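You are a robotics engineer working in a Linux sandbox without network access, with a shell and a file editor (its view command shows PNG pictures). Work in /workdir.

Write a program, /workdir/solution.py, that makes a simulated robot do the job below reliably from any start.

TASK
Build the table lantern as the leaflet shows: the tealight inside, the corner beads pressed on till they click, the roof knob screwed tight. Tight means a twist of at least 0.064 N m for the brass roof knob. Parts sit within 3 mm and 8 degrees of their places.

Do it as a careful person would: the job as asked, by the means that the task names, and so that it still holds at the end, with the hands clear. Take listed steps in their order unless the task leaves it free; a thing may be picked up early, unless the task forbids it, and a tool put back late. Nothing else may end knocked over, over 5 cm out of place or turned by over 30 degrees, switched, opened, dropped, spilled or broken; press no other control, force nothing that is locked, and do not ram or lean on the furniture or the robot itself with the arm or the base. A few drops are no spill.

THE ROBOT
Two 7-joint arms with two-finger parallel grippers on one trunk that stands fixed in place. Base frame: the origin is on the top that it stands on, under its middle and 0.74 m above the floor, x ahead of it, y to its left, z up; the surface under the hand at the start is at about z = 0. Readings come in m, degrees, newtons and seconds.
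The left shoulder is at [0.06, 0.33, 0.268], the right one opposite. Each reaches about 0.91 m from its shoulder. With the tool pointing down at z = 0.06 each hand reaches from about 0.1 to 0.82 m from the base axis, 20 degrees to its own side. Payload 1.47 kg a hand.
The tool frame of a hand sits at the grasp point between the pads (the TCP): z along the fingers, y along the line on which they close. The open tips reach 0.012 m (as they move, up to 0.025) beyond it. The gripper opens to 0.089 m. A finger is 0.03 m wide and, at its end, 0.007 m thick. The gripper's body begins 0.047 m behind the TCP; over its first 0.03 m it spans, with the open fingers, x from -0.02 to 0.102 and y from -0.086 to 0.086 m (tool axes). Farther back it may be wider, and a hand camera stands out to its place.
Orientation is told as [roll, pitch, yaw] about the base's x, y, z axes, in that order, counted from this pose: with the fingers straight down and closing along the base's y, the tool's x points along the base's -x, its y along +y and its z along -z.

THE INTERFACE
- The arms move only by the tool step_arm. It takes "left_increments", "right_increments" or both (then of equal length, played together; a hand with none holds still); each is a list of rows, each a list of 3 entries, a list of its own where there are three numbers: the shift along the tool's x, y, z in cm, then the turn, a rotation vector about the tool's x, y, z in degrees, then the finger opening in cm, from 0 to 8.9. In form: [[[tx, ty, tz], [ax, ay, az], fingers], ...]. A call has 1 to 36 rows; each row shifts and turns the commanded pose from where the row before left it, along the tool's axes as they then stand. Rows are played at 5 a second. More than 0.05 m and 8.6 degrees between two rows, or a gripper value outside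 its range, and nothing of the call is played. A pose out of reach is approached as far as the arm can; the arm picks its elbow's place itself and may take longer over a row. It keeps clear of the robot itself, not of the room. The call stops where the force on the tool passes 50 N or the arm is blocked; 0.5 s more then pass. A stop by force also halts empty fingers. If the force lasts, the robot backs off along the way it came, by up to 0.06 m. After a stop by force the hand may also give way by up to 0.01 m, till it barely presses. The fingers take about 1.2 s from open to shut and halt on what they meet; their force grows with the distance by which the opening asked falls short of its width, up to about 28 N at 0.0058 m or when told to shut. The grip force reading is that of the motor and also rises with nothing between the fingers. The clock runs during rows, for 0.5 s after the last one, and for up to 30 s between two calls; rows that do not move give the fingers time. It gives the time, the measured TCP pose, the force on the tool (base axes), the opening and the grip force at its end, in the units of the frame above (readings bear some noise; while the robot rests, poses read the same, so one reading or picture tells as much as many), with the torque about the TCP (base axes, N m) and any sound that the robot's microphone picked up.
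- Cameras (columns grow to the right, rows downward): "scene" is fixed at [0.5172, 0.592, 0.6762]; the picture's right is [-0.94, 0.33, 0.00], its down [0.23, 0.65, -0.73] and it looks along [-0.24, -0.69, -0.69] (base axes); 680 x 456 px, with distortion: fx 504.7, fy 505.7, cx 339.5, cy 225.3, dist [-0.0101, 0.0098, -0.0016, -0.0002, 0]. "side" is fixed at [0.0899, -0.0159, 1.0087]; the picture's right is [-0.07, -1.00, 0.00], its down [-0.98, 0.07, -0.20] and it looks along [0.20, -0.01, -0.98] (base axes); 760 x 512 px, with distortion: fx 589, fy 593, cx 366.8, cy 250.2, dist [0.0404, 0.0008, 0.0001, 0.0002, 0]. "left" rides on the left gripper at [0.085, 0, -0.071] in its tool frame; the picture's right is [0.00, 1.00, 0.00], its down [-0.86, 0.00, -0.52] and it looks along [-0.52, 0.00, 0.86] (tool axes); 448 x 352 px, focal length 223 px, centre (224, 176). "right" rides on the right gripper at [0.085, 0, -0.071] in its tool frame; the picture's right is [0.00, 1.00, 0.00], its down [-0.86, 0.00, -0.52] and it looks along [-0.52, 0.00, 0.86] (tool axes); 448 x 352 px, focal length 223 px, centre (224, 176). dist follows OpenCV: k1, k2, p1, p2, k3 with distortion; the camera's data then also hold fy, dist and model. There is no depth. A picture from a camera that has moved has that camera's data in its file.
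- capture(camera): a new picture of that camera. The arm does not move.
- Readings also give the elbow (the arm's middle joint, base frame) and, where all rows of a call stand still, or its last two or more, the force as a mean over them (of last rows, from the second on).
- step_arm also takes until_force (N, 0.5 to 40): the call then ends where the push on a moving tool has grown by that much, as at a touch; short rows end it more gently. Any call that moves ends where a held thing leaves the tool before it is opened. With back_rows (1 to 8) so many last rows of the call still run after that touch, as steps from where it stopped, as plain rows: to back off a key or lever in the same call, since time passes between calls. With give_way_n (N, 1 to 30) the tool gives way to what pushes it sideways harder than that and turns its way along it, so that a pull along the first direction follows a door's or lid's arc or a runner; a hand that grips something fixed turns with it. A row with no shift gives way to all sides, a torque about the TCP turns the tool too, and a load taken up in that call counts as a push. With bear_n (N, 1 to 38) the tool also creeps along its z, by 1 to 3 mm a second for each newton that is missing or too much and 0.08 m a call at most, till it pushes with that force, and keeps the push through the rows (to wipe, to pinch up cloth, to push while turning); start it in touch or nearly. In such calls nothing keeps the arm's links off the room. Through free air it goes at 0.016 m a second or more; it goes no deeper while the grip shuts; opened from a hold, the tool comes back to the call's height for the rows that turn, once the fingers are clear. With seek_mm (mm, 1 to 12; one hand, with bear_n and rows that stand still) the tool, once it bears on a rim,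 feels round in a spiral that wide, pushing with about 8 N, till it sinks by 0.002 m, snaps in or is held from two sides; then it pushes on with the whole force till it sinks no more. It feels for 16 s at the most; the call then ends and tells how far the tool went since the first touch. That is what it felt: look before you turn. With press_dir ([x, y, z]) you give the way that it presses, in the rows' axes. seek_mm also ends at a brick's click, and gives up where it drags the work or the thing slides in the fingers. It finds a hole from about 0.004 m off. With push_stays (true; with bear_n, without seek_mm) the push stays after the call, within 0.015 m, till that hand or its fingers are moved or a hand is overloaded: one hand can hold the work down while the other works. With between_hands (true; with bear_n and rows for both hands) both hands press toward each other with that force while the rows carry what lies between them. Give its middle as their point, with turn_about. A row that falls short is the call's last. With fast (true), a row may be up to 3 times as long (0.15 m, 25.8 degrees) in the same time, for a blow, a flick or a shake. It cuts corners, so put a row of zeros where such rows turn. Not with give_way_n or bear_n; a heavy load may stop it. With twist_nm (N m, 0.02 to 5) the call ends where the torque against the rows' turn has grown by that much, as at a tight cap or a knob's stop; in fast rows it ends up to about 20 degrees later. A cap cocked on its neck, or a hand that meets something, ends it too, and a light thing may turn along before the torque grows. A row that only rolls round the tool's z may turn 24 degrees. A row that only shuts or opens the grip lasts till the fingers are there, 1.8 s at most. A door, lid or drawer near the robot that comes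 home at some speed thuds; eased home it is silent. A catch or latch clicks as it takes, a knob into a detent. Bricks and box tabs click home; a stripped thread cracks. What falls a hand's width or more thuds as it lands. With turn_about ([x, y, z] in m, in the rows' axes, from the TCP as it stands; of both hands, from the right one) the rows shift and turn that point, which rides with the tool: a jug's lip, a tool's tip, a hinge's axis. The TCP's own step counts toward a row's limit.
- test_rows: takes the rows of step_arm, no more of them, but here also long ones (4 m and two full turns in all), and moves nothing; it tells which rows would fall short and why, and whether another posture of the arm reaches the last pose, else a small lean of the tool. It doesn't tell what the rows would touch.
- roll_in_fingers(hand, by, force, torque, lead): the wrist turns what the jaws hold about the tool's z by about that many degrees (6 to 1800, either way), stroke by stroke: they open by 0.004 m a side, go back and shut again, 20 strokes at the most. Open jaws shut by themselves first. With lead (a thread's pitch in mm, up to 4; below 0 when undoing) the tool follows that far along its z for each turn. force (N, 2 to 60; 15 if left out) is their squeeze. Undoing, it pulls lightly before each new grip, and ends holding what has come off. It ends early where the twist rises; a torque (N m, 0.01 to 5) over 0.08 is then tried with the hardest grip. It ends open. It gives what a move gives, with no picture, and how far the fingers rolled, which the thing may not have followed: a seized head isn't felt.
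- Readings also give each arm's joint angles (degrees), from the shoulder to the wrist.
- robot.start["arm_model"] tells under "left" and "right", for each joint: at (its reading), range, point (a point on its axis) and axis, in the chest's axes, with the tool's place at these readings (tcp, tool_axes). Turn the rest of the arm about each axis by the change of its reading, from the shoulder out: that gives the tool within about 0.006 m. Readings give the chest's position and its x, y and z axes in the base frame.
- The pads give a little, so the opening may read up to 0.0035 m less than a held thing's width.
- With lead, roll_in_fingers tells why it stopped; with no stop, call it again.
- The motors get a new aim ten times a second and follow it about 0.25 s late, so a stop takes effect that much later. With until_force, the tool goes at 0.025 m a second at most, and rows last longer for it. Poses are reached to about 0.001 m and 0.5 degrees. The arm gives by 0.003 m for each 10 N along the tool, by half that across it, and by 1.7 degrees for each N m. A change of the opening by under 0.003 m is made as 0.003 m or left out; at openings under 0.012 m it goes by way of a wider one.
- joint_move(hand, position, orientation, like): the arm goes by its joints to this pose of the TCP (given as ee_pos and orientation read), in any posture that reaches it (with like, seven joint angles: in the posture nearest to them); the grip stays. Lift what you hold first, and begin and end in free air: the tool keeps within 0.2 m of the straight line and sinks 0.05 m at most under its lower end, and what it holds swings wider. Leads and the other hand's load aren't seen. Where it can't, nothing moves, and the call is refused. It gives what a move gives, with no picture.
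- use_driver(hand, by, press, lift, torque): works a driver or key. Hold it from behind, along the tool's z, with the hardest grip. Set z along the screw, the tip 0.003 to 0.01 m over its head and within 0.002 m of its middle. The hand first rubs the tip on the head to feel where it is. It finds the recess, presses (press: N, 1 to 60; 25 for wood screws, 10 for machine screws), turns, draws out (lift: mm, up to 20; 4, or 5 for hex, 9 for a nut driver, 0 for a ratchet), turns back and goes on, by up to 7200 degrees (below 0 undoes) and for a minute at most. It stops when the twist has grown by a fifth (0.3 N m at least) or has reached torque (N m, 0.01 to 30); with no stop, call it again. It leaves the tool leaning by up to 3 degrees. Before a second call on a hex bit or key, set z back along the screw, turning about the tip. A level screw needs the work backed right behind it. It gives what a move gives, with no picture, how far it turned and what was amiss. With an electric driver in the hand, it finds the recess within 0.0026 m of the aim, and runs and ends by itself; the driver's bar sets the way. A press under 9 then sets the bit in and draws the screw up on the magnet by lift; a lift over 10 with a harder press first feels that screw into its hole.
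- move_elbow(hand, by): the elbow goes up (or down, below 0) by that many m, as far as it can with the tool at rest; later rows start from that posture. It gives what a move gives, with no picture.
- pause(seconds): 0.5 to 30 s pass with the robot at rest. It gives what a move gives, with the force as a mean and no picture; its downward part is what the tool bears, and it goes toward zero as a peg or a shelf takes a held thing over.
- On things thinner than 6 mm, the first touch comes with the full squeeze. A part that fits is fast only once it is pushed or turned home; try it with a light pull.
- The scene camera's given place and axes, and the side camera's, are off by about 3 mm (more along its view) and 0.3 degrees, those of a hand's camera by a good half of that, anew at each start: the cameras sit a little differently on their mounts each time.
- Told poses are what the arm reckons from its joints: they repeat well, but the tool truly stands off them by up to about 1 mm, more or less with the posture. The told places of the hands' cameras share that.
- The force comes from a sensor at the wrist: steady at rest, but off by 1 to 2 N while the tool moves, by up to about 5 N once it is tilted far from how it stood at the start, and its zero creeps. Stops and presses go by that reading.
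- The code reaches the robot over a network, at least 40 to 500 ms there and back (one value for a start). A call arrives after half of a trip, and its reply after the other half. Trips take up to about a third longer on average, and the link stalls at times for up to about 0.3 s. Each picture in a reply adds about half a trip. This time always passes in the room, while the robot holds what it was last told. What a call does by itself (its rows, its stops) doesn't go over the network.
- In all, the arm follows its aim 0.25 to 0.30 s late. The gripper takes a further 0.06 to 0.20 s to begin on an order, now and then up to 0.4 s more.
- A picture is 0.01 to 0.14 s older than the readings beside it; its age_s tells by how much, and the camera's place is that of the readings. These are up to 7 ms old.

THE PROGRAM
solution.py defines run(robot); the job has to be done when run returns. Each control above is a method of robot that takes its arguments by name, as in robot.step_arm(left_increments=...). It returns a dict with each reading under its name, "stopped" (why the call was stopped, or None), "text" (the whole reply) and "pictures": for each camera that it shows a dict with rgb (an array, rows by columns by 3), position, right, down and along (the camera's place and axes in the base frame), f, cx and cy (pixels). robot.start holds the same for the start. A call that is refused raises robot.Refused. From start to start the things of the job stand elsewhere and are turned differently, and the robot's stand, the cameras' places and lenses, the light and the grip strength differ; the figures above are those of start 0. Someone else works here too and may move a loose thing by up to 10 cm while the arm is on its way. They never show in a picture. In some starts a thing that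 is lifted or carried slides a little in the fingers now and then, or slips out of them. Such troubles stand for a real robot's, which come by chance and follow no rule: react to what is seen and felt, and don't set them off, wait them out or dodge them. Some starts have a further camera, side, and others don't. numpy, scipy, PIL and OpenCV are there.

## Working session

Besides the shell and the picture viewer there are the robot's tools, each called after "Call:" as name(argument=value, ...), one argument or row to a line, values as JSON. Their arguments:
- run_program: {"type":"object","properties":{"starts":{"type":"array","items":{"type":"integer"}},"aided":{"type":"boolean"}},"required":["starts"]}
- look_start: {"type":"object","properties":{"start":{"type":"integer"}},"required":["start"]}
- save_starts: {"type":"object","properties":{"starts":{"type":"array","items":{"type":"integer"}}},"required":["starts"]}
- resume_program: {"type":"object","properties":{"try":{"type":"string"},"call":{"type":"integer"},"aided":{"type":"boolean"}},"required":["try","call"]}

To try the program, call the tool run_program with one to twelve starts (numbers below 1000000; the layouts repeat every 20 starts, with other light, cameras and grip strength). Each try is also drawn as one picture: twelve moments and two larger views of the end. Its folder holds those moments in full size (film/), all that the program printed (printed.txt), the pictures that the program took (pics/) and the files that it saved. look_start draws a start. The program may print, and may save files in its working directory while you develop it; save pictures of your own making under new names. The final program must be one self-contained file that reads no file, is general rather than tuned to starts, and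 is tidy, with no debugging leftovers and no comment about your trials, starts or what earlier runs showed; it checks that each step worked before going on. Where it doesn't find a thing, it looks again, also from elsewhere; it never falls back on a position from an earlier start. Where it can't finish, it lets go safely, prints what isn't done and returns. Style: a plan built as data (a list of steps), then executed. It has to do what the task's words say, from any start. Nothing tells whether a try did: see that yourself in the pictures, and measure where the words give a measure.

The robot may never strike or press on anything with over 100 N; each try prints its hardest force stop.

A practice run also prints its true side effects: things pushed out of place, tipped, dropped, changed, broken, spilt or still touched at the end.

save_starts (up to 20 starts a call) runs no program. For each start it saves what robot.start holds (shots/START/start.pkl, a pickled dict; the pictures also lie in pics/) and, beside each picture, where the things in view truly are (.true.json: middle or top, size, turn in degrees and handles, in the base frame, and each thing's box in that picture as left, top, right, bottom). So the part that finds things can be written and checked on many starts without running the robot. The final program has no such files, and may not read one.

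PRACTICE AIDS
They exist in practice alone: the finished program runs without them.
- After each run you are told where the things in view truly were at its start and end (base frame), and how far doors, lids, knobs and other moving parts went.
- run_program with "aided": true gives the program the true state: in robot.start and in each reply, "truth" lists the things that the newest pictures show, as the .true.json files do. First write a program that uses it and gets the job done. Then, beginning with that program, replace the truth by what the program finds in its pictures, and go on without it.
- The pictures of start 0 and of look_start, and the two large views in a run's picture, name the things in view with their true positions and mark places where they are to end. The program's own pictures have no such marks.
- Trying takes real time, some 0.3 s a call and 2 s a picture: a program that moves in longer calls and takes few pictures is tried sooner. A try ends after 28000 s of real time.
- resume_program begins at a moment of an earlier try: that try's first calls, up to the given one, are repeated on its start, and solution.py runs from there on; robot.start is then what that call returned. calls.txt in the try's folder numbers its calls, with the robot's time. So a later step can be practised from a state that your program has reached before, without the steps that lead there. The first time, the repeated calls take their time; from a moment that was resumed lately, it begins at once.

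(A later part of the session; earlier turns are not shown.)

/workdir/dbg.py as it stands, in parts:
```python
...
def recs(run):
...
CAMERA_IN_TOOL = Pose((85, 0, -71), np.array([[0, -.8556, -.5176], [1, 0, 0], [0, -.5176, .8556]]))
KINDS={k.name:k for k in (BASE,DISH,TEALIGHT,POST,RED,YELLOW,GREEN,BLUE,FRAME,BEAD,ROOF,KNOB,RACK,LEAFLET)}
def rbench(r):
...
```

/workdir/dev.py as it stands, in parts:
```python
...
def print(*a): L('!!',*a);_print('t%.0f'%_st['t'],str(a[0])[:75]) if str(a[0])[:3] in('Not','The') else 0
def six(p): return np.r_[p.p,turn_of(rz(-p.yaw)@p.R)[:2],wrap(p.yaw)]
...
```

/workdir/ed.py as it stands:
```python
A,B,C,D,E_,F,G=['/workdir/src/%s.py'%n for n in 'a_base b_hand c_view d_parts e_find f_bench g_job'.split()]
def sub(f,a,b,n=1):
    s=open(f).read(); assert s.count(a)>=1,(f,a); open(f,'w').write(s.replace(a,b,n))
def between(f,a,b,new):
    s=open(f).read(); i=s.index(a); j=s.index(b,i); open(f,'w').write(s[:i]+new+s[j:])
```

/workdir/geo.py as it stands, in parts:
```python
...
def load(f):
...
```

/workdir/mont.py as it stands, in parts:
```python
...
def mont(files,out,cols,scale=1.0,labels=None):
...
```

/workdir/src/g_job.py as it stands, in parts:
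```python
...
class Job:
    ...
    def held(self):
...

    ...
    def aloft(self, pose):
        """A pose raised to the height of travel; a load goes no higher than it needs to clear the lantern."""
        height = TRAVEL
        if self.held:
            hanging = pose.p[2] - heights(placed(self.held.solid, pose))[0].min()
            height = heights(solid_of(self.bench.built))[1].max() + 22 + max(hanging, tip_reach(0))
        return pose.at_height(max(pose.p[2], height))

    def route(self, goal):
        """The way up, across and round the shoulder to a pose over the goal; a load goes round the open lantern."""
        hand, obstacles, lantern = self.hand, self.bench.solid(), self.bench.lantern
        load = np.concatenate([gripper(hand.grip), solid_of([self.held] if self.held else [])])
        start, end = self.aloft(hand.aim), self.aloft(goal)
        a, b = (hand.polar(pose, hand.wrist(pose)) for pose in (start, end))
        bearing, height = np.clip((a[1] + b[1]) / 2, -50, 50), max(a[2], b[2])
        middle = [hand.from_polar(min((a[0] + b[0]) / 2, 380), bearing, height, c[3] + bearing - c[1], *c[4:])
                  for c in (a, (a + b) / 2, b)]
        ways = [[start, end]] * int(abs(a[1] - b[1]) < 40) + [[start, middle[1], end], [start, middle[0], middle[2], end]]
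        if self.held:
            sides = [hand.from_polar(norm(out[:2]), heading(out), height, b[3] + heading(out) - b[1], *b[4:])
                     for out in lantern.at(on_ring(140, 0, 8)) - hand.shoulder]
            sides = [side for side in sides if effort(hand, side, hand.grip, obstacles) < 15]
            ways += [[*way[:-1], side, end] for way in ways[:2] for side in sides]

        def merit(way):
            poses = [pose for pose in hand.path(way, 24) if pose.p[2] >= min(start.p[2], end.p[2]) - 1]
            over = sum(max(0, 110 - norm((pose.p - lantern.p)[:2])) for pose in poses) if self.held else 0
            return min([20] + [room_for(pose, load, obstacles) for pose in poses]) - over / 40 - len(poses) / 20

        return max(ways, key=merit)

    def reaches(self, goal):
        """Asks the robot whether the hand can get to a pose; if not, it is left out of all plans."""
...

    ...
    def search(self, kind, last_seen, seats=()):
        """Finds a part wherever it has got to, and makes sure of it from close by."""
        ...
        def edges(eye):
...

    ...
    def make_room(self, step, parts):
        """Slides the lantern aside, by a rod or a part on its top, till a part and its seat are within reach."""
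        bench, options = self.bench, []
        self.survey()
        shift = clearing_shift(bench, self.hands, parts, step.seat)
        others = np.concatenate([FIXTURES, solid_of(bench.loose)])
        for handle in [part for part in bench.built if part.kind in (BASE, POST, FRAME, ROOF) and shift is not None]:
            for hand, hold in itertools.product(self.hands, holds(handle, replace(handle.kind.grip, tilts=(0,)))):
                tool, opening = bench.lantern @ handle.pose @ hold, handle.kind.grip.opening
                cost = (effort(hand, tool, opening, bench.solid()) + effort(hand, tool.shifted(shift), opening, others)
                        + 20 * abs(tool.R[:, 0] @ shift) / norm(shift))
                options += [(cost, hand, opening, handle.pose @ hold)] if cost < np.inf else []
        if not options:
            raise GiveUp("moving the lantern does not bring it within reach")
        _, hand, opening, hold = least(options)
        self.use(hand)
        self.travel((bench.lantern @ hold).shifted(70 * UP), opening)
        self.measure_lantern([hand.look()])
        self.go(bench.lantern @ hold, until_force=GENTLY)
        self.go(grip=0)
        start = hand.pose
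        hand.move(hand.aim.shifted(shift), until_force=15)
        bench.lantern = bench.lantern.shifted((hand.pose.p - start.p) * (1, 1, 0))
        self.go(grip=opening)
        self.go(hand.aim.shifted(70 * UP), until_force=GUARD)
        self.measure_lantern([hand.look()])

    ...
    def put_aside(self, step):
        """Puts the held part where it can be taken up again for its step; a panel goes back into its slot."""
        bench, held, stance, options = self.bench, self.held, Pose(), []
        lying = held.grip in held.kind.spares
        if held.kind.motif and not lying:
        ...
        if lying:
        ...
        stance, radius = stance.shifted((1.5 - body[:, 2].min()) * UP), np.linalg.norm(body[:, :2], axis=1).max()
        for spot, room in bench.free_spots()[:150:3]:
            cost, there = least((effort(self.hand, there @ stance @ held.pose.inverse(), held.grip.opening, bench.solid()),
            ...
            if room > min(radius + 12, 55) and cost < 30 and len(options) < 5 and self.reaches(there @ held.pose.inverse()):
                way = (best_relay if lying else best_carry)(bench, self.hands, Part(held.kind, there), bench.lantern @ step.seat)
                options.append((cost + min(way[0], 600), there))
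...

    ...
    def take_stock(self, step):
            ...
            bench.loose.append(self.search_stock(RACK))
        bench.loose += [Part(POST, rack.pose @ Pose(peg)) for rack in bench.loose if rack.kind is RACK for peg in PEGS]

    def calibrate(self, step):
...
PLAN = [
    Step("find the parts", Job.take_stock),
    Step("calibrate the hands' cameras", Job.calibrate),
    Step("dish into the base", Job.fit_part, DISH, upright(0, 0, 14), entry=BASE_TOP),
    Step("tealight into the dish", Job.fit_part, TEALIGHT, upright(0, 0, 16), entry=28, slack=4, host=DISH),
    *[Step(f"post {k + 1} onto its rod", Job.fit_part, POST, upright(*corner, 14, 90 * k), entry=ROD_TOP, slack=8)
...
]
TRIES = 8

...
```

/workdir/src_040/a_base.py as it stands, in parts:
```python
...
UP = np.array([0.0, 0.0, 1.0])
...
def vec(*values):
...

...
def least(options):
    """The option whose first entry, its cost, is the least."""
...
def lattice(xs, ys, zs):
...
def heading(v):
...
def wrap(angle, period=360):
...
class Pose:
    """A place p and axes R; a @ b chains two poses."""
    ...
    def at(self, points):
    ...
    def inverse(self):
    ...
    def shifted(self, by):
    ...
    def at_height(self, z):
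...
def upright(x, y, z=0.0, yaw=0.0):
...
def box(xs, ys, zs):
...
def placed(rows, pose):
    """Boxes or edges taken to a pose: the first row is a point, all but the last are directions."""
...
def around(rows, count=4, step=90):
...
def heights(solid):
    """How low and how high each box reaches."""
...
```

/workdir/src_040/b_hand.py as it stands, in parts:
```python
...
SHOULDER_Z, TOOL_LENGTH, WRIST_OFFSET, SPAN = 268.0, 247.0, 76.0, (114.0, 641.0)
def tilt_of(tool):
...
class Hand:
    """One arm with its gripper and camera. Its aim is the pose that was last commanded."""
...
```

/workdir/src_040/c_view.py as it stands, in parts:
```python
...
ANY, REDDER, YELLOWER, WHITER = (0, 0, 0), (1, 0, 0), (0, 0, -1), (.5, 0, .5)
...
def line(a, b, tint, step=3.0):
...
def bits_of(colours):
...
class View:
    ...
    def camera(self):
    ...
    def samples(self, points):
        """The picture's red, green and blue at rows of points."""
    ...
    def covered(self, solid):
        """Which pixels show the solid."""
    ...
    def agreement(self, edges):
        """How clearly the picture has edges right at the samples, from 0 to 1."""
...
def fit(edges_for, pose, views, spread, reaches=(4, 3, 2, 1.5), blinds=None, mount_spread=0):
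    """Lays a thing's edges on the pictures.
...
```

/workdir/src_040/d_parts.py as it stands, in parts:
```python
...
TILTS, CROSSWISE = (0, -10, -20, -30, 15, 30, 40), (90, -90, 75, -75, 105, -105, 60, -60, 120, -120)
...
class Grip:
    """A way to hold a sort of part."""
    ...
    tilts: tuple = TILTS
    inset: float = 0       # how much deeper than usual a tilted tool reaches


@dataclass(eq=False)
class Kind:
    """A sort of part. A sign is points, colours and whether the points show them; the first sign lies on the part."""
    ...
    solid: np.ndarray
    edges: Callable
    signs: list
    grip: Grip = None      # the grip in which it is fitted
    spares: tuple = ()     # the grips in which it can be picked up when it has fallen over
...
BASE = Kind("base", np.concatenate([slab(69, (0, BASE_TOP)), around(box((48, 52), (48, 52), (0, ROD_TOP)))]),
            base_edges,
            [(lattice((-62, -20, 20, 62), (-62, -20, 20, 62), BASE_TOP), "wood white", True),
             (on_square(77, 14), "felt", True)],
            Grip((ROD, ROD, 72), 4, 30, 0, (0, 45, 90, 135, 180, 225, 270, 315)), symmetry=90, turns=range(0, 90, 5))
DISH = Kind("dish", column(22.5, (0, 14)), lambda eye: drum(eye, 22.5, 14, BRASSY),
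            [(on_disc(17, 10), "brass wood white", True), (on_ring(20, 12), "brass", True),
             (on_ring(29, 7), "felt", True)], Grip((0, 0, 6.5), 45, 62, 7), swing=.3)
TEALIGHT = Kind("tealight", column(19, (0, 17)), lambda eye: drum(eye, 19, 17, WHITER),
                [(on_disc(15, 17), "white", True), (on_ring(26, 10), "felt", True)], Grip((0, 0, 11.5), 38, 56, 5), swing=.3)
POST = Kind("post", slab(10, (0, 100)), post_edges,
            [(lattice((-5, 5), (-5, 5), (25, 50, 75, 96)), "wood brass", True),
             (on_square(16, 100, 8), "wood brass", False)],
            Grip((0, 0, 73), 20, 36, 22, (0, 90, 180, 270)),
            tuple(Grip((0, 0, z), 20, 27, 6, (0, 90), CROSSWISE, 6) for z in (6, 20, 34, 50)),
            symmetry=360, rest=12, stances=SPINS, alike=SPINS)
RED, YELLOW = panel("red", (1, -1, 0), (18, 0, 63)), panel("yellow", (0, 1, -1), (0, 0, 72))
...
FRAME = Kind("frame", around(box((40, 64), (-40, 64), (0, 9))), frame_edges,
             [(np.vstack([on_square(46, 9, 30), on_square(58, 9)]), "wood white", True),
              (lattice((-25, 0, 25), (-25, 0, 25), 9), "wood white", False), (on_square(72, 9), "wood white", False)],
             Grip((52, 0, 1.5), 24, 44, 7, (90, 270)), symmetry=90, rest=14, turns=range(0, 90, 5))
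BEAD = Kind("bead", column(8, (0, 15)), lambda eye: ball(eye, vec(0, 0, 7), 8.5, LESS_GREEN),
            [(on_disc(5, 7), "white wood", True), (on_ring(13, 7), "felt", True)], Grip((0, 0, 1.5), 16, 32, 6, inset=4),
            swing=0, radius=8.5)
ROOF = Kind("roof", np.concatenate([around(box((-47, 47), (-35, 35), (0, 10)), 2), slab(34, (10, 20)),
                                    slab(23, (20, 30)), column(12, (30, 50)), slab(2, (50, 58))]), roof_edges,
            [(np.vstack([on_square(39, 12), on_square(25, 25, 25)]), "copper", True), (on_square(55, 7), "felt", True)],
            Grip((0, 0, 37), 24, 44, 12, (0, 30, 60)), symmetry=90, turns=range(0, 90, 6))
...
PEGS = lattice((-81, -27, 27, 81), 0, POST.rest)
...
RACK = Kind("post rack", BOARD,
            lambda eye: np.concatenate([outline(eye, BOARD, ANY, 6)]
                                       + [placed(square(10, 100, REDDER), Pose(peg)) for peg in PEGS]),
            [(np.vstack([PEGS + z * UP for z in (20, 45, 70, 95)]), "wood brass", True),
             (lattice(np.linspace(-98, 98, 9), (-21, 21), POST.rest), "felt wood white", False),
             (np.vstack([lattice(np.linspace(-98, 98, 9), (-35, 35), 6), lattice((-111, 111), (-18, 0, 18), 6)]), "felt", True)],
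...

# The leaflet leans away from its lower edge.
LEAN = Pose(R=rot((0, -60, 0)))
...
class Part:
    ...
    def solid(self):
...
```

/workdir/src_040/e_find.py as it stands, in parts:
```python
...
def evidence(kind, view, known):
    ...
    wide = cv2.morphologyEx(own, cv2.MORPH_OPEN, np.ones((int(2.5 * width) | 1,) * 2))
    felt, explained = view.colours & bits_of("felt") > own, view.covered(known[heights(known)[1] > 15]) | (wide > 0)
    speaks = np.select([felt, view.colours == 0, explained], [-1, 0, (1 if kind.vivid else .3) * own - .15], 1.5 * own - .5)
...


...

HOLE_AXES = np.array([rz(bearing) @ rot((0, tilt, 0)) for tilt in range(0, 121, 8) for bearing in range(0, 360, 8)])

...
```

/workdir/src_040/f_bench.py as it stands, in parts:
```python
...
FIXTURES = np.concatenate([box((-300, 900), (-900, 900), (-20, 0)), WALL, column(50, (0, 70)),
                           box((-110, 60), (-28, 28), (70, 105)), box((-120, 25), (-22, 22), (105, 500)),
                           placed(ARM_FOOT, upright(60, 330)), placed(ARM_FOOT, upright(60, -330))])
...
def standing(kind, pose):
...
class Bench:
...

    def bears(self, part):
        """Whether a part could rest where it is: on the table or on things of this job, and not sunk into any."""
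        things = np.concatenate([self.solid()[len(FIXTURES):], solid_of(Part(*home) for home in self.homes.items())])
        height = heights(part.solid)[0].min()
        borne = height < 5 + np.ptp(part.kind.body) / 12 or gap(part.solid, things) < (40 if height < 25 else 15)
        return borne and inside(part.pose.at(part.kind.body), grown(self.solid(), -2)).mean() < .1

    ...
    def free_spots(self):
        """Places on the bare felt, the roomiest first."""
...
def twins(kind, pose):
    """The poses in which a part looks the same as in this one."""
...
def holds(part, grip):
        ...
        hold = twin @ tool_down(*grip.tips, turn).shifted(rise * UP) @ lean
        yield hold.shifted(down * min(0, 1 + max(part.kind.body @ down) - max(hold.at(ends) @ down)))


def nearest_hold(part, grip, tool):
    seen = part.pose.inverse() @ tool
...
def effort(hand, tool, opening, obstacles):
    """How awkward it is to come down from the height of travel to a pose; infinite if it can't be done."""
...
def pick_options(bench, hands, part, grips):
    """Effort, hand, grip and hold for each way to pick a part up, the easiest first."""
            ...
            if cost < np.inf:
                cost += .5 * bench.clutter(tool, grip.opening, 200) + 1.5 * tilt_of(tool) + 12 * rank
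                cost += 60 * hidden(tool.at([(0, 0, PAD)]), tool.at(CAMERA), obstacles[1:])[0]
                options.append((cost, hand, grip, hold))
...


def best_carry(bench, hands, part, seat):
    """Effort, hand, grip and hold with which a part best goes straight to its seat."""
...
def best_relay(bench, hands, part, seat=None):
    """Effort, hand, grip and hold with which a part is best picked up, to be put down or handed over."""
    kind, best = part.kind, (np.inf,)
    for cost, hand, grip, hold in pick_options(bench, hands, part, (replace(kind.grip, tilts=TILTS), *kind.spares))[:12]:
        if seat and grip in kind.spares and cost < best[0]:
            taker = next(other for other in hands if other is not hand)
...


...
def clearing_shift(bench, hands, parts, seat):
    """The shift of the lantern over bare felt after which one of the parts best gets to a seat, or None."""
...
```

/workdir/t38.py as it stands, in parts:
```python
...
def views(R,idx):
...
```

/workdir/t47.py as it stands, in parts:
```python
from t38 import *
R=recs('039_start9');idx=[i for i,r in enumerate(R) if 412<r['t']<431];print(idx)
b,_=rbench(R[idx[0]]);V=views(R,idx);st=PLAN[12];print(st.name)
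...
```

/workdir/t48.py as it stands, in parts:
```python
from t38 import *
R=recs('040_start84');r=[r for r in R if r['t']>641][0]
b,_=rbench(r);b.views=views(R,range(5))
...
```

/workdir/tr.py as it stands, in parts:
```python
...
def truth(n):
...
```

View /workdir/v/a.png

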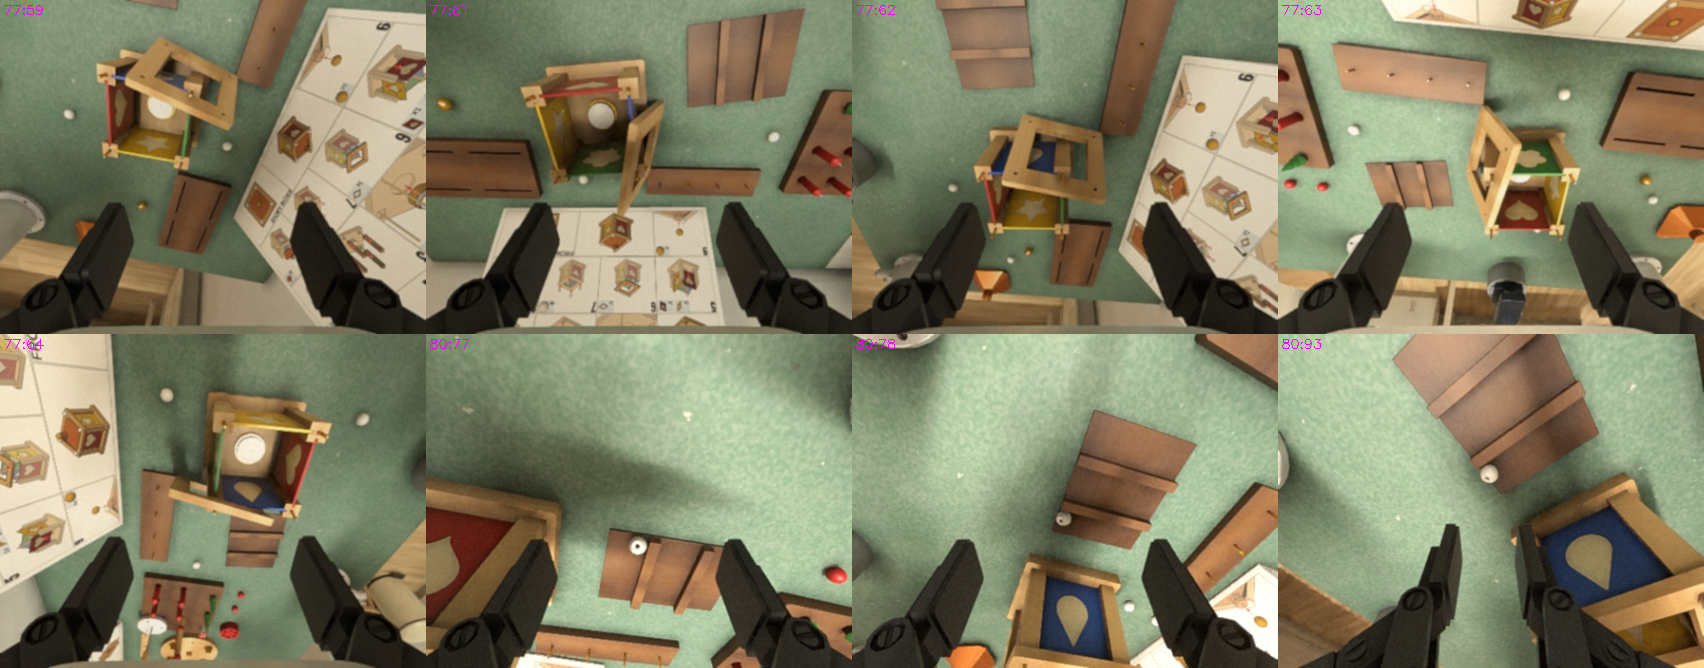

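```bash
cd /workdir && cat > sl.py <<'EOF'
import glob,re,sys
for run in sys.argv[1:]:
  for d in sorted(glob.glob(f'runs/{run}_*')):
    out=[];step=''
    for l in open(d+'/log.txt'):
        w=l.split()
        if len(w)<3: continue
        if w[1]=='==': step=w[2]
        if w[1]=='held':
            v=[float(x) for x in re.search(r'\[(.*?)\]',l)[1].split()]
            if abs(v[2])>1.8: out.append('%s %s %.1f/%.0f°'%(w[0],step,v[2],v[4]))
        if 'left the fingers' in l: out.append(f'{w[0]} {step} SLIP')
    if out: print(d[5:],'; '.join(out))
EOF
python sl.py 027 032 038 040; cat > t49.py <<'EOF'
from t38 import *
R=recs('040_start80');r=[r for r in R if r['tag'].startswith('frame')][1];b,_=rbench(r);fr=[p for p in b.loose if p.kind is FRAME][0].pose;print(six(fr))
ims=[]
for i in (78,93):
  v=views(R,[i])[0]
  for z in (14,5):
    g=lattice(np.arange(-70,70,.35),np.arange(-70,70,.35),z-14).reshape(400,400,3)
    im=np.clip(v.samples(fr.at(g))[:,:,::-1]*1.4,0,255).astype(np.uint8).copy()
    for k in range(-60,61,10):
        c=int((k+70)/.35);im[c,::8]=255;im[::8,c]=255
    ims.append(im)
mont(ims,'v/a.png',4,1,['']*4)
EOF
python t49.py
```

```text
027_start43 809 bead -2.6/-0°
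027_start46 391 blue 12.5/1°; 392 blue 4.1/-1°; 482 yellow 2.9/1°; 775 roof 4.5/-0°
027_start48 504 green 3.2/4°; 506 green 2.8/2°; 568 yellow 2.9/1°
027_start49 513 blue 2.0/1°; 640 red 1.9/-1°
027_start51 554 green 3.3/0°; 813 bead 5.4/0°; 814 bead 4.2/-0°
032_start52 643 frame SLIP
032_start58 556 yellow 3.1/0°; 658 bead SLIP
032_start68 102 dish SLIP
032_start71 312 post 2.8/-2°; 442 blue SLIP; 799 frame SLIP
038_start52 160 dish 2.9/-0°; 487 green SLIP; 766 bead -2.1/-0°
038_start61 126 dish SLIP
038_start64 145 tealight 3.2/0°; 182 post SLIP
038_start66 118 dish 2.2/0°
038_start67 469 yellow 2.2/0°
038_start68 490 frame 5.0/-0°
038_start70 312 post 2.8/-5°; 459 blue 19.6/-1°; 555 yellow 5.3/0°; 996 roof SLIP; 1065 roof 2.0/9°; 1074 roof 3.2/-0°
038_start71 458 blue SLIP
040_start73 182 dish 1.9/0°
040_start75 488 blue -1.9/2°; 490 blue 2.7/-4°
040_start77 576 frame SLIP
040_start80 300 post 14.3/0°; 425 green 3.5/-0°; 539 frame SLIP; 634 bead SLIP
040_start82 247 dish 2.5/0°
[309.88 222.11  14.     0.     0.     5.76]
```

View /workdir/v/a.png

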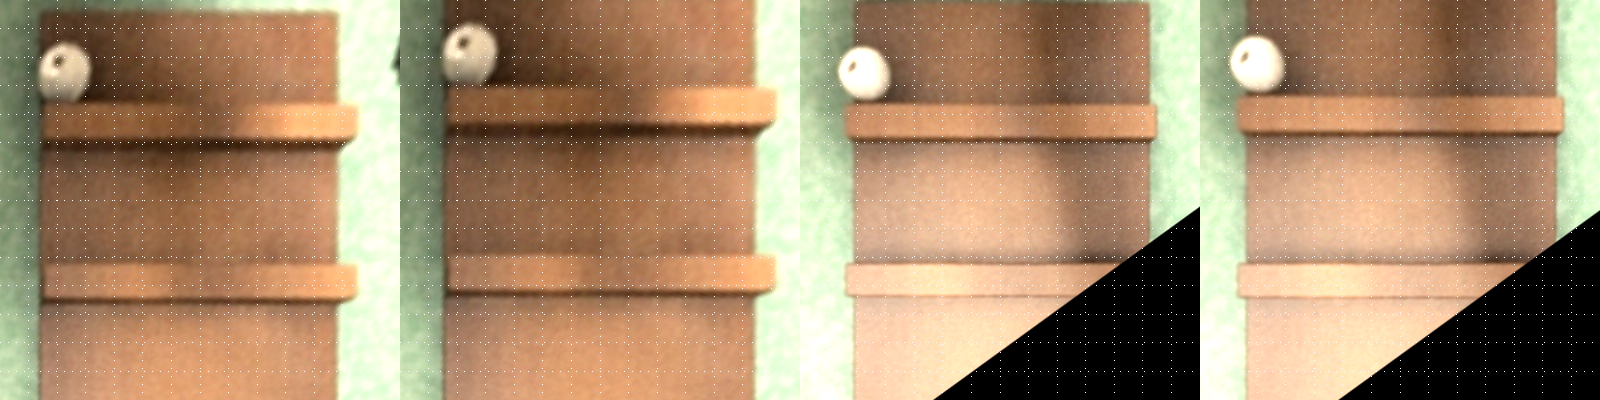

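```bash
cd /workdir && cat > t50.py <<'EOF'
from t38 import *
from tr import truth
import os
def first(run,n=14):
    out=[]
    with open(f'/workdir/runs/{run}/views00.pkl','rb') as f:
        for _ in range(n): out.append(pickle.load(f))
    return out
rails=np.concatenate([line((-38,y,14),(38,y,14),ANY) for y in (-34,-22,22,34)])
if __name__=='__main__':
 ims=[]
 for d in sorted(glob.glob('runs/040_*')+glob.glob('runs/038_*')+glob.glob('runs/039_*')):
    R=first(d[5:]);b,_=rbench(R[5]);V=views(R,range(5));n=int(d.split('start')[1])
    T=truth(n%20);T=T if isinstance(T,list) else list(T.values());ty=[x for x in T if 'frame' in x['name']][0]
    fr=[p for p in b.loose if p.kind is FRAME][0].pose
    al=abs(wrap(fr.yaw-ty['turn'] if 'turn' in ty else fr.yaw-ty['yaw'],180))>45
    sc=np.zeros(2)
    for v in V:
        p,s=fit(FRAME.edges,fr,[v],(4,4,0,.3,0,5))
        if s>.6: sc+=[v.agreement(placed(rails,upright(*p.p[:2],0,p.yaw+t))) for t in ((0,90) if al else (90,0))]
    print(n,sc.round(2),end='; ')
    if n in (72,77,63):
        P=[p.pose for p in b.loose if p.kind.motif];c=upright(*np.mean([p.p for p in P],0)[:2],0,P[0].yaw)
        for v in V[3:4]:
            g=lattice(np.arange(-140,140,.5),np.arange(-80,80,.5),16).reshape(320,560,3)
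            im=np.clip(v.samples(c.at(g))[:,:,::-1]*1.2,0,255).astype(np.uint8).copy();im[::40,::4]=255;im[::4,::40]=255;ims.append(im)
 mont(ims,'v/a.png',3,1,['']*4)
EOF
cat tr.py | head -12; OMP_NUM_THREADS=1 python t50.py
```

```text
import json,glob,pickle,numpy as np
def truth(n):
    d={}
    for f in glob.glob(f'shots/{n}/pics/000_*.true.json'):
        for t in json.load(open(f))['things']:
            d[(t['name'],tuple(t['centre']))]=t
    return list(d.values())
if __name__=='__main__':
  for n in range(20):
    s=pickle.load(open(f'shots/{n}/start.pkl','rb'))
    print('==',n,s['left_ee_pos'],s['right_ee_pos'],s['chest position'])
    o=''
52 [1.91 1.22]; 61 [1.72 0.95]; 62 [1.86 1.14]; 63 [2.77 1.23]; 64 [1.95 1.23]; 65 [1.72 0.98]; 66 [1.63 1.14]; 67 [1.78 1.02]; 68 [2.86 1.46]; 69 [1.81 1.14]; 70 [1.84 1.16]; 71 [1.7  0.98]; 0 [1.9  1.26]; 1 [1.85 1.15]; 2 [1.86 1.21]; 3 [2.85 1.43]; 4 [1.91 1.12]; 5 [1.81 1.07]; 6 [1.87 1.28]; 7 [1.8  1.02]; 8 [2.88 1.45]; 9 [1.76 0.99]; 72 [1.89 1.26]; 73 [1.94 1.43]; 74 [1.76 1.06]; 75 [1.9  1.03]; 76 [2.82 1.5 ]; 77 [1.75 0.97]; 78 [1.84 1.09]; 79 [1.83 1.25]; 80 [1.92 1.37]; 81 [1.79 1.04]; 82 [1.85 1.14]; 84 [1.89 1.04]; 
```

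View /workdir/v/a.png

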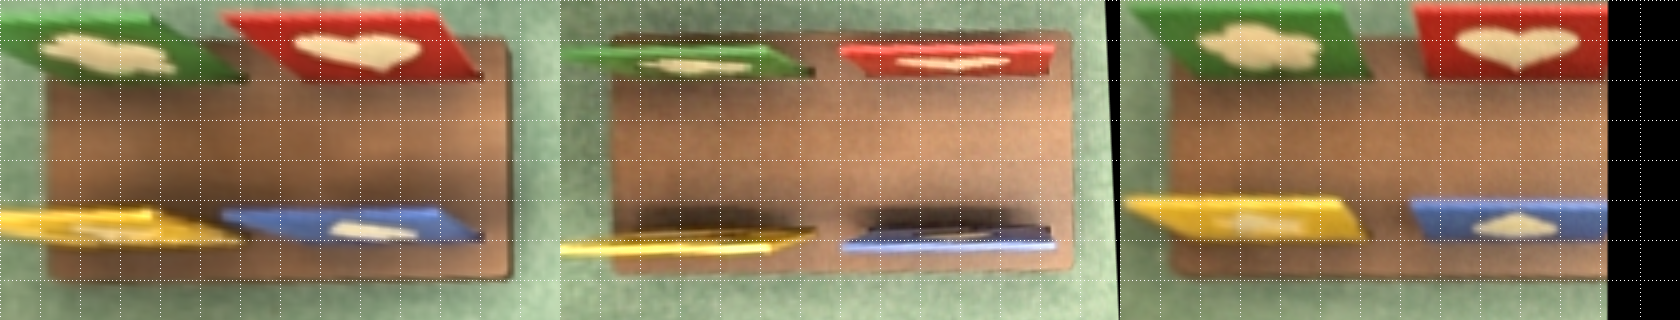

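```bash
cd /workdir && python - <<'EOF'
from ed import *
sub(D,'''a tilted tool reaches
''','''a tilted tool reaches
    under: float = 0       # how much deeper the tips go where there is room under the part
''')
sub(D,'''    edges: Callable
    signs: list
''','''    edges: Callable = None
    signs: list = None
''')
sub(D,"Grip((52, 0, 1.5), 24, 44, 7, (90, 270))","Grip((52, 0, 1.5), 24, 44, 13, (90, 270), under=7.5)")
sub(D,'''# The leaflet leans''','''# The panels come in the slots of a second board, and the frame on the two rails of a third.
SLOTS = Kind("panel rack", np.concatenate([box((-114, 114), ys, (0, 16)) for ys in ((-59, -47), (-33, 33), (47, 59))]))
STAND = Kind("frame stand",
             np.concatenate([box((-53, 53), (-65, 65), (0, 4)), around(box((-53, 53), (23, 33), (4, 14)), 2, 180)]),
             lambda eye: np.concatenate([line((-38, y, 14), (38, y, 14), ANY) for y in (-34, -22, 22, 34)]))

# The leaflet leans''')
sub(E_,"known[heights(known)[1] > 15]","known[heights(known)[1] > 19]")
between(F,'''        things = np.concatenate([self.solid()[len''','''        height = heights(part''','''        things = self.solid()[len(FIXTURES):]
''')
sub(F,"< (40 if height < 25 else 15)","< 15")
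sub(F,'''    def bears(self''','''    def supports(self):
        """The posts on their rack, and the boards under the frame and the panels."""
        panels = [part.pose for part in self.loose if part.kind.motif]
        if len(panels) == 4:
            middle = np.mean([pose.p for pose in panels], 0)
            yield Part(SLOTS, upright(*middle[:2], 0, heading(np.linalg.svd([pose.p - middle for pose in panels])[2][0])))
        for part in self.loose:
            if part.kind is RACK:
                yield from (Part(POST, part.pose @ Pose(peg)) for peg in PEGS)
            elif part.kind is FRAME:
                yield Part(STAND, standing(FRAME, part.pose).at_height(0) @ upright(0, 0, 0, rail_turn(self.views, part.pose)))

    def bears(self''')
sub(F,"standing(FRAME, part.pose).at_height(0) @","part.pose.at_height(0) @")
sub(F,'''    def supports(self):
        """The posts on their rack, and the boards under the frame and the panels."""''','''    def implied(self):
        """What comes with the things that are known: the posts on their rack, the boards under panels and frame."""''')
sub(E_,'''HOLE_AXES = ''','''def rail_turn(views, frame):
    """The quarter turn that lays a frame's x along the rails that show through it."""
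    fits = [(view, *fit(FRAME.edges, frame, [view], (4, 4, 0, 0, 0, 5))) for view in views]
    return max((0, 90), key=lambda turn: sum(
        view.agreement(placed(STAND.edges(view.camera.p), pose.at_height(0) @ upright(0, 0, 0, turn)))
        for view, pose, share in fits if share > .6))


HOLE_AXES = ''')
sub(G,"        bench.loose += [Part(POST, rack.pose @ Pose(peg)) for rack in bench.loose if rack.kind is RACK for peg in PEGS]\n","        bench.loose += list(bench.implied())\n")
sub(F,'''        yield hold.shifted(down * min(0, 1 + max(part.kind.body @ down) - max(hold.at(ends) @ down)))
''','''        yield hold.shifted(down * min(0, 1 + max(part.kind.body @ down) - max(hold.at(ends) @ down)))
        if grip.under and part.pose.p[2] > grip.under + 4:
            yield hold.shifted(-grip.under * UP)
''')
sub(F,"+ 1.5 * tilt_of(tool) + 12 * rank\n                cost += 60","+ 1.5 * tilt_of(tool) + 12 * rank\n                cost += 1.5 * grip.under * hold.p[2] + 60")
sub(F,'''    for cost, hand, grip, hold in pick_options(bench, hands, part, (replace(kind.grip, tilts=TILTS), *kind.spares))[:12]:
''','''    grips = [replace(kind.grip, tilts=TILTS), *kind.spares]
    if kind.radius:
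        grips.append(replace(kind.grip, opening=kind.grip.width + 9, turns=(0, 6, 12, 18, 24), tilts=(0, 10, -10)))
    for cost, hand, grip, hold in pick_options(bench, hands, part, grips)[:12]:
''')
sub(G,"if part.kind in (BASE, POST, FRAME, ROOF) and shift is not None","if part.kind.symmetry and shift is not None")
sub(G,"by a rod or a part on its top,","by a rod or a part of it,")
sub(G,"a load goes round the open lantern","a slim load goes round the open lantern")
sub(G,'''        if self.held:
            sides =''','''        slim = self.held and self.held.grip.width <= POST.grip.width
        if slim:
            sides =''')
sub(G,"for pose in poses) if self.held else 0","for pose in poses) if slim else 0")
between(G,'''        for spot, room in bench.free_spots()''','''                way = (best_relay if''','''        hold = (stance @ held.pose.inverse()).shifted(held.grip.under * UP)
        for spot, room in bench.free_spots()[:150:3]:
            cost, there = least((effort(self.hand, there @ hold, held.grip.opening, bench.solid()), there @ stance)
                                for there in twins(BEAD, Pose(spot)))
            if room > min(radius + 12, 55) and cost < 30 and len(options) < 5 and self.reaches(there @ held.pose.inverse()):
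''')
sub(G,"TRIES = 8","TRIES = 10")
EOF
grep -n "19\]" src/e_find.py; grep -n "tumbles(kind" src/*.py; grep -n "600\|500\|, 300" src/[fg]_*.py | cut -c1-150
```

```text
68:    felt, explained = view.colours & bits_of("felt") > own, view.covered(known[heights(known)[1] > 19]) | (wide > 0)
src/e_find.py:81:def tumbles(kind, views, known, most):
src/f_bench.py:71:                   for guess in (*guesses, *tumbles(kind, views, grown(known, 2), 5)) for turn in kind.alike]
src/f_bench.py:9:                           box((-110, 60), (-28, 28), (70, 105)), box((-120, 25), (-22, 22), (105, 500)),
src/f_bench.py:215:            cost += min(best_meeting(bench, hand, taker, Load(kind, hold.inverse(), grip=grip), seat)[0], 500)
src/g_job.py:431:                options.append((cost + min(way[0], 600), there))
```

```bash
cd /workdir && python - <<'EOF'
from ed import *
sub(E_,'''    felt, explained = view.colours & bits_of("felt") > own, view.covered(known[heights(known)[1] > 19]) | (wide > 0)
''','''    boards = (heights(known)[1] < 19) & (known[:, 4].max(1) > 30)
    felt, explained = view.colours & bits_of("felt") > own, view.covered(known[~boards]) | (wide > 0)
''')
EOF
cat > t51.py <<'EOF'
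from t38 import *
def first(run,n=14):
    with open(f'/workdir/runs/{run}/views00.pkl','rb') as f: return [pickle.load(f) for _ in range(n)]
def hand(side):
    h=Hand.__new__(Hand);h.side=side;h.sign=1 if side=='left' else -1;h.shoulder=vec(60,330*h.sign,SHOULDER_Z);h.barred=[];h.joints=[0]*7;return h
H=[hand('right'),hand('left')]
def start(run):
    R=first(run);b,_=rbench(R[5]);b.views=views(R,range(5))
    if not any(p.kind is STAND for p in b.loose): b.loose+=[p for p in b.implied() if p.kind is not POST]
    return b
def step_of(k): return [s for s in PLAN if s.kind is k][0]
def show(o): return 'inf' if o[0]==np.inf else '%.0f %s tilt %.0f z%.0f o%.0f'%(o[0],o[1].side[0],tilt_of(o[3]),o[3].p[2],o[2].opening)
if __name__=='__main__':
 seen=set()
 for d in sorted(glob.glob('runs/040_*')+glob.glob('runs/038_*')):
    n=int(d.split('start')[1])%20
    if n in seen: continue
    seen.add(n);b=start(d[5:]);st=step_of(FRAME)
    b.loose=[p for p in b.loose if p.kind not in (POST,DISH,TEALIGHT) and not p.kind.motif];b.built+=[Part(s.kind,s.seat) for s in PLAN[2:PLAN.index(st)]]
    print(n,show(best_carry(b,H,[p for p in b.loose if p.kind is FRAME][0],b.lantern@st.seat)),[six(p.pose)[5].round() for p in b.loose if p.kind is SLOTS],end='; ')
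 print()
 for run,t,k,vi in (('040_start84',641,RED,range(57,62)),('040_start80',834,BEAD,range(5)),('039_start9',1314,BEAD,range(5))):
    R=recs(run);b,_=rbench([r for r in R if r['t']>t][0]);b.views=views(R,vi);b.loose+=[p for p in start(run).loose if p.kind in(STAND,SLOTS)]
    for p in [p for p in b.loose if p.kind is k]:
        t0=time.time();print(run,p.pose.p,show(best_relay(b,H,p)),'%.1f s'%(time.time()-t0),clearing_shift(b,H,[p],step_of(k).seat) if k is RED else b.bears(p))
EOF
sed -i 's/KNOB,RACK,LEAFLET)/KNOB,RACK,LEAFLET,STAND,SLOTS)/' dbg.py; OMP_NUM_THREADS=1 python t51.py
```

```text
12 274 r tilt 0 z19 o44 [np.float64(95.0)]; 1 265 r tilt 0 z19 o44 [np.float64(90.0)]; 2 266 l tilt 0 z19 o44 [np.float64(89.0)]; 3 251 r tilt 0 z19 o44 [np.float64(88.0)]; 4 252 r tilt 0 z19 o44 [np.float64(92.0)]; 5 253 r tilt 0 z19 o44 [np.float64(94.0)]; 6 266 r tilt 0 z19 o44 [np.float64(89.0)]; 7 259 r tilt 0 z19 o44 [np.float64(88.0)]; 8 250 r tilt 0 z19 o44 [np.float64(90.0)]; 9 265 l tilt 0 z19 o44 [np.float64(87.0)]; 10 254 r tilt 0 z19 o44 [np.float64(90.0)]; 11 250 r tilt 0 z19 o44 [np.float64(94.0)]; 13 259 r tilt 0 z19 o44 [np.float64(90.0)]; 14 271 l tilt 0 z19 o44 [np.float64(92.0)]; 15 252 r tilt 0 z19 o44 [np.float64(89.0)]; 16 250 r tilt 0 z19 o44 [np.float64(87.0)]; 17 253 r tilt 0 z19 o44 [np.float64(89.0)]; 18 256 r tilt 0 z19 o44 [np.float64(95.0)]; 19 258 r tilt 0 z19 o44 [np.float64(91.0)]; 0 259 r tilt 0 z19 o44 [np.float64(88.0)]; 
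040_start84 [ 494.88 -392.98    4.  ] 27 r tilt 0 z95 o30 0.3 s [ 51.96 -30.     0.  ]
040_start80 [266.78 173.1    6.43] 65 r tilt 10 z29 o25 0.8 s False
039_start9 [-53.75 335.42  -0.06] inf 0.1 s False
039_start9 [217.26 200.73   6.37] 128 r tilt 10 z29 o25 0.6 s False
```

```bash
cd /workdir && ls && wc -l src/*.py && cat mk.sh
```

```text
att.py
dbg.py
dev.py
drops.pkl
ds.py
e1.py
e10.py
e11.py
e12.py
e13.py
e14.py
e15.py
e16.py
e17.py
e2.py
e3.py
e4.py
e5.py
e6.py
e7.py
e8.py
e9.py
ed.py
ed1.py
geo.py
hs.py
lg.sh
lib0.py
loc_035.pkl
loc_036.pkl
loc_037.pkl
m1.py
m1b.py
m1c.py
mk.sh
mkloc.py
mkx.sh
mont.py
o1.txt
o2.txt
pics
pv.py
q.sh
qq.sh
runs
shots
sl.py
solution.py
src
src_038
src_040
start0
t.py
t1.py
t10.py
t11.py
t12.py
t13.py
t14.py
t15.py
t16.py
t17.py
t18.py
t19.py
t2.py
t20.py
t21.py
t22.py
t23.py
t24.py
t25.py
t26.py
t27.py
t28.py
t29.py
t3.py
t30.py
t31.py
t32.py
t33.py
t34.py
t35.py
t36.py
t37.py
t38.py
t4.py
t40.py
t41.py
t42.py
t43.py
t44.py
t45.py
t46.py
t47.py
t48.py
t49.py
t5.py
t50.py
t51.py
t6.py
t7.py
t8.py
t9.py
tb.sh
tl.sh
tr.py
v
vis.py
x0.py
x1.py
x2.py
x3.py
x4.py
  203 src/a_base.py
  147 src/b_hand.py
  226 src/c_view.py
  234 src/d_parts.py
  159 src/e_find.py
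  265 src/f_bench.py
  673 src/g_job.py
 1907 total
#!/bin/bash
cd /workdir; if [ "$1" = final ]; then cat src/[a-g]_*.py > solution.py; else cat src/[a-g]_*.py dev.py > solution.py; fi; python -c "exec(open('solution.py').read().replace(\"open('log.txt','w')\",'None'))"
```

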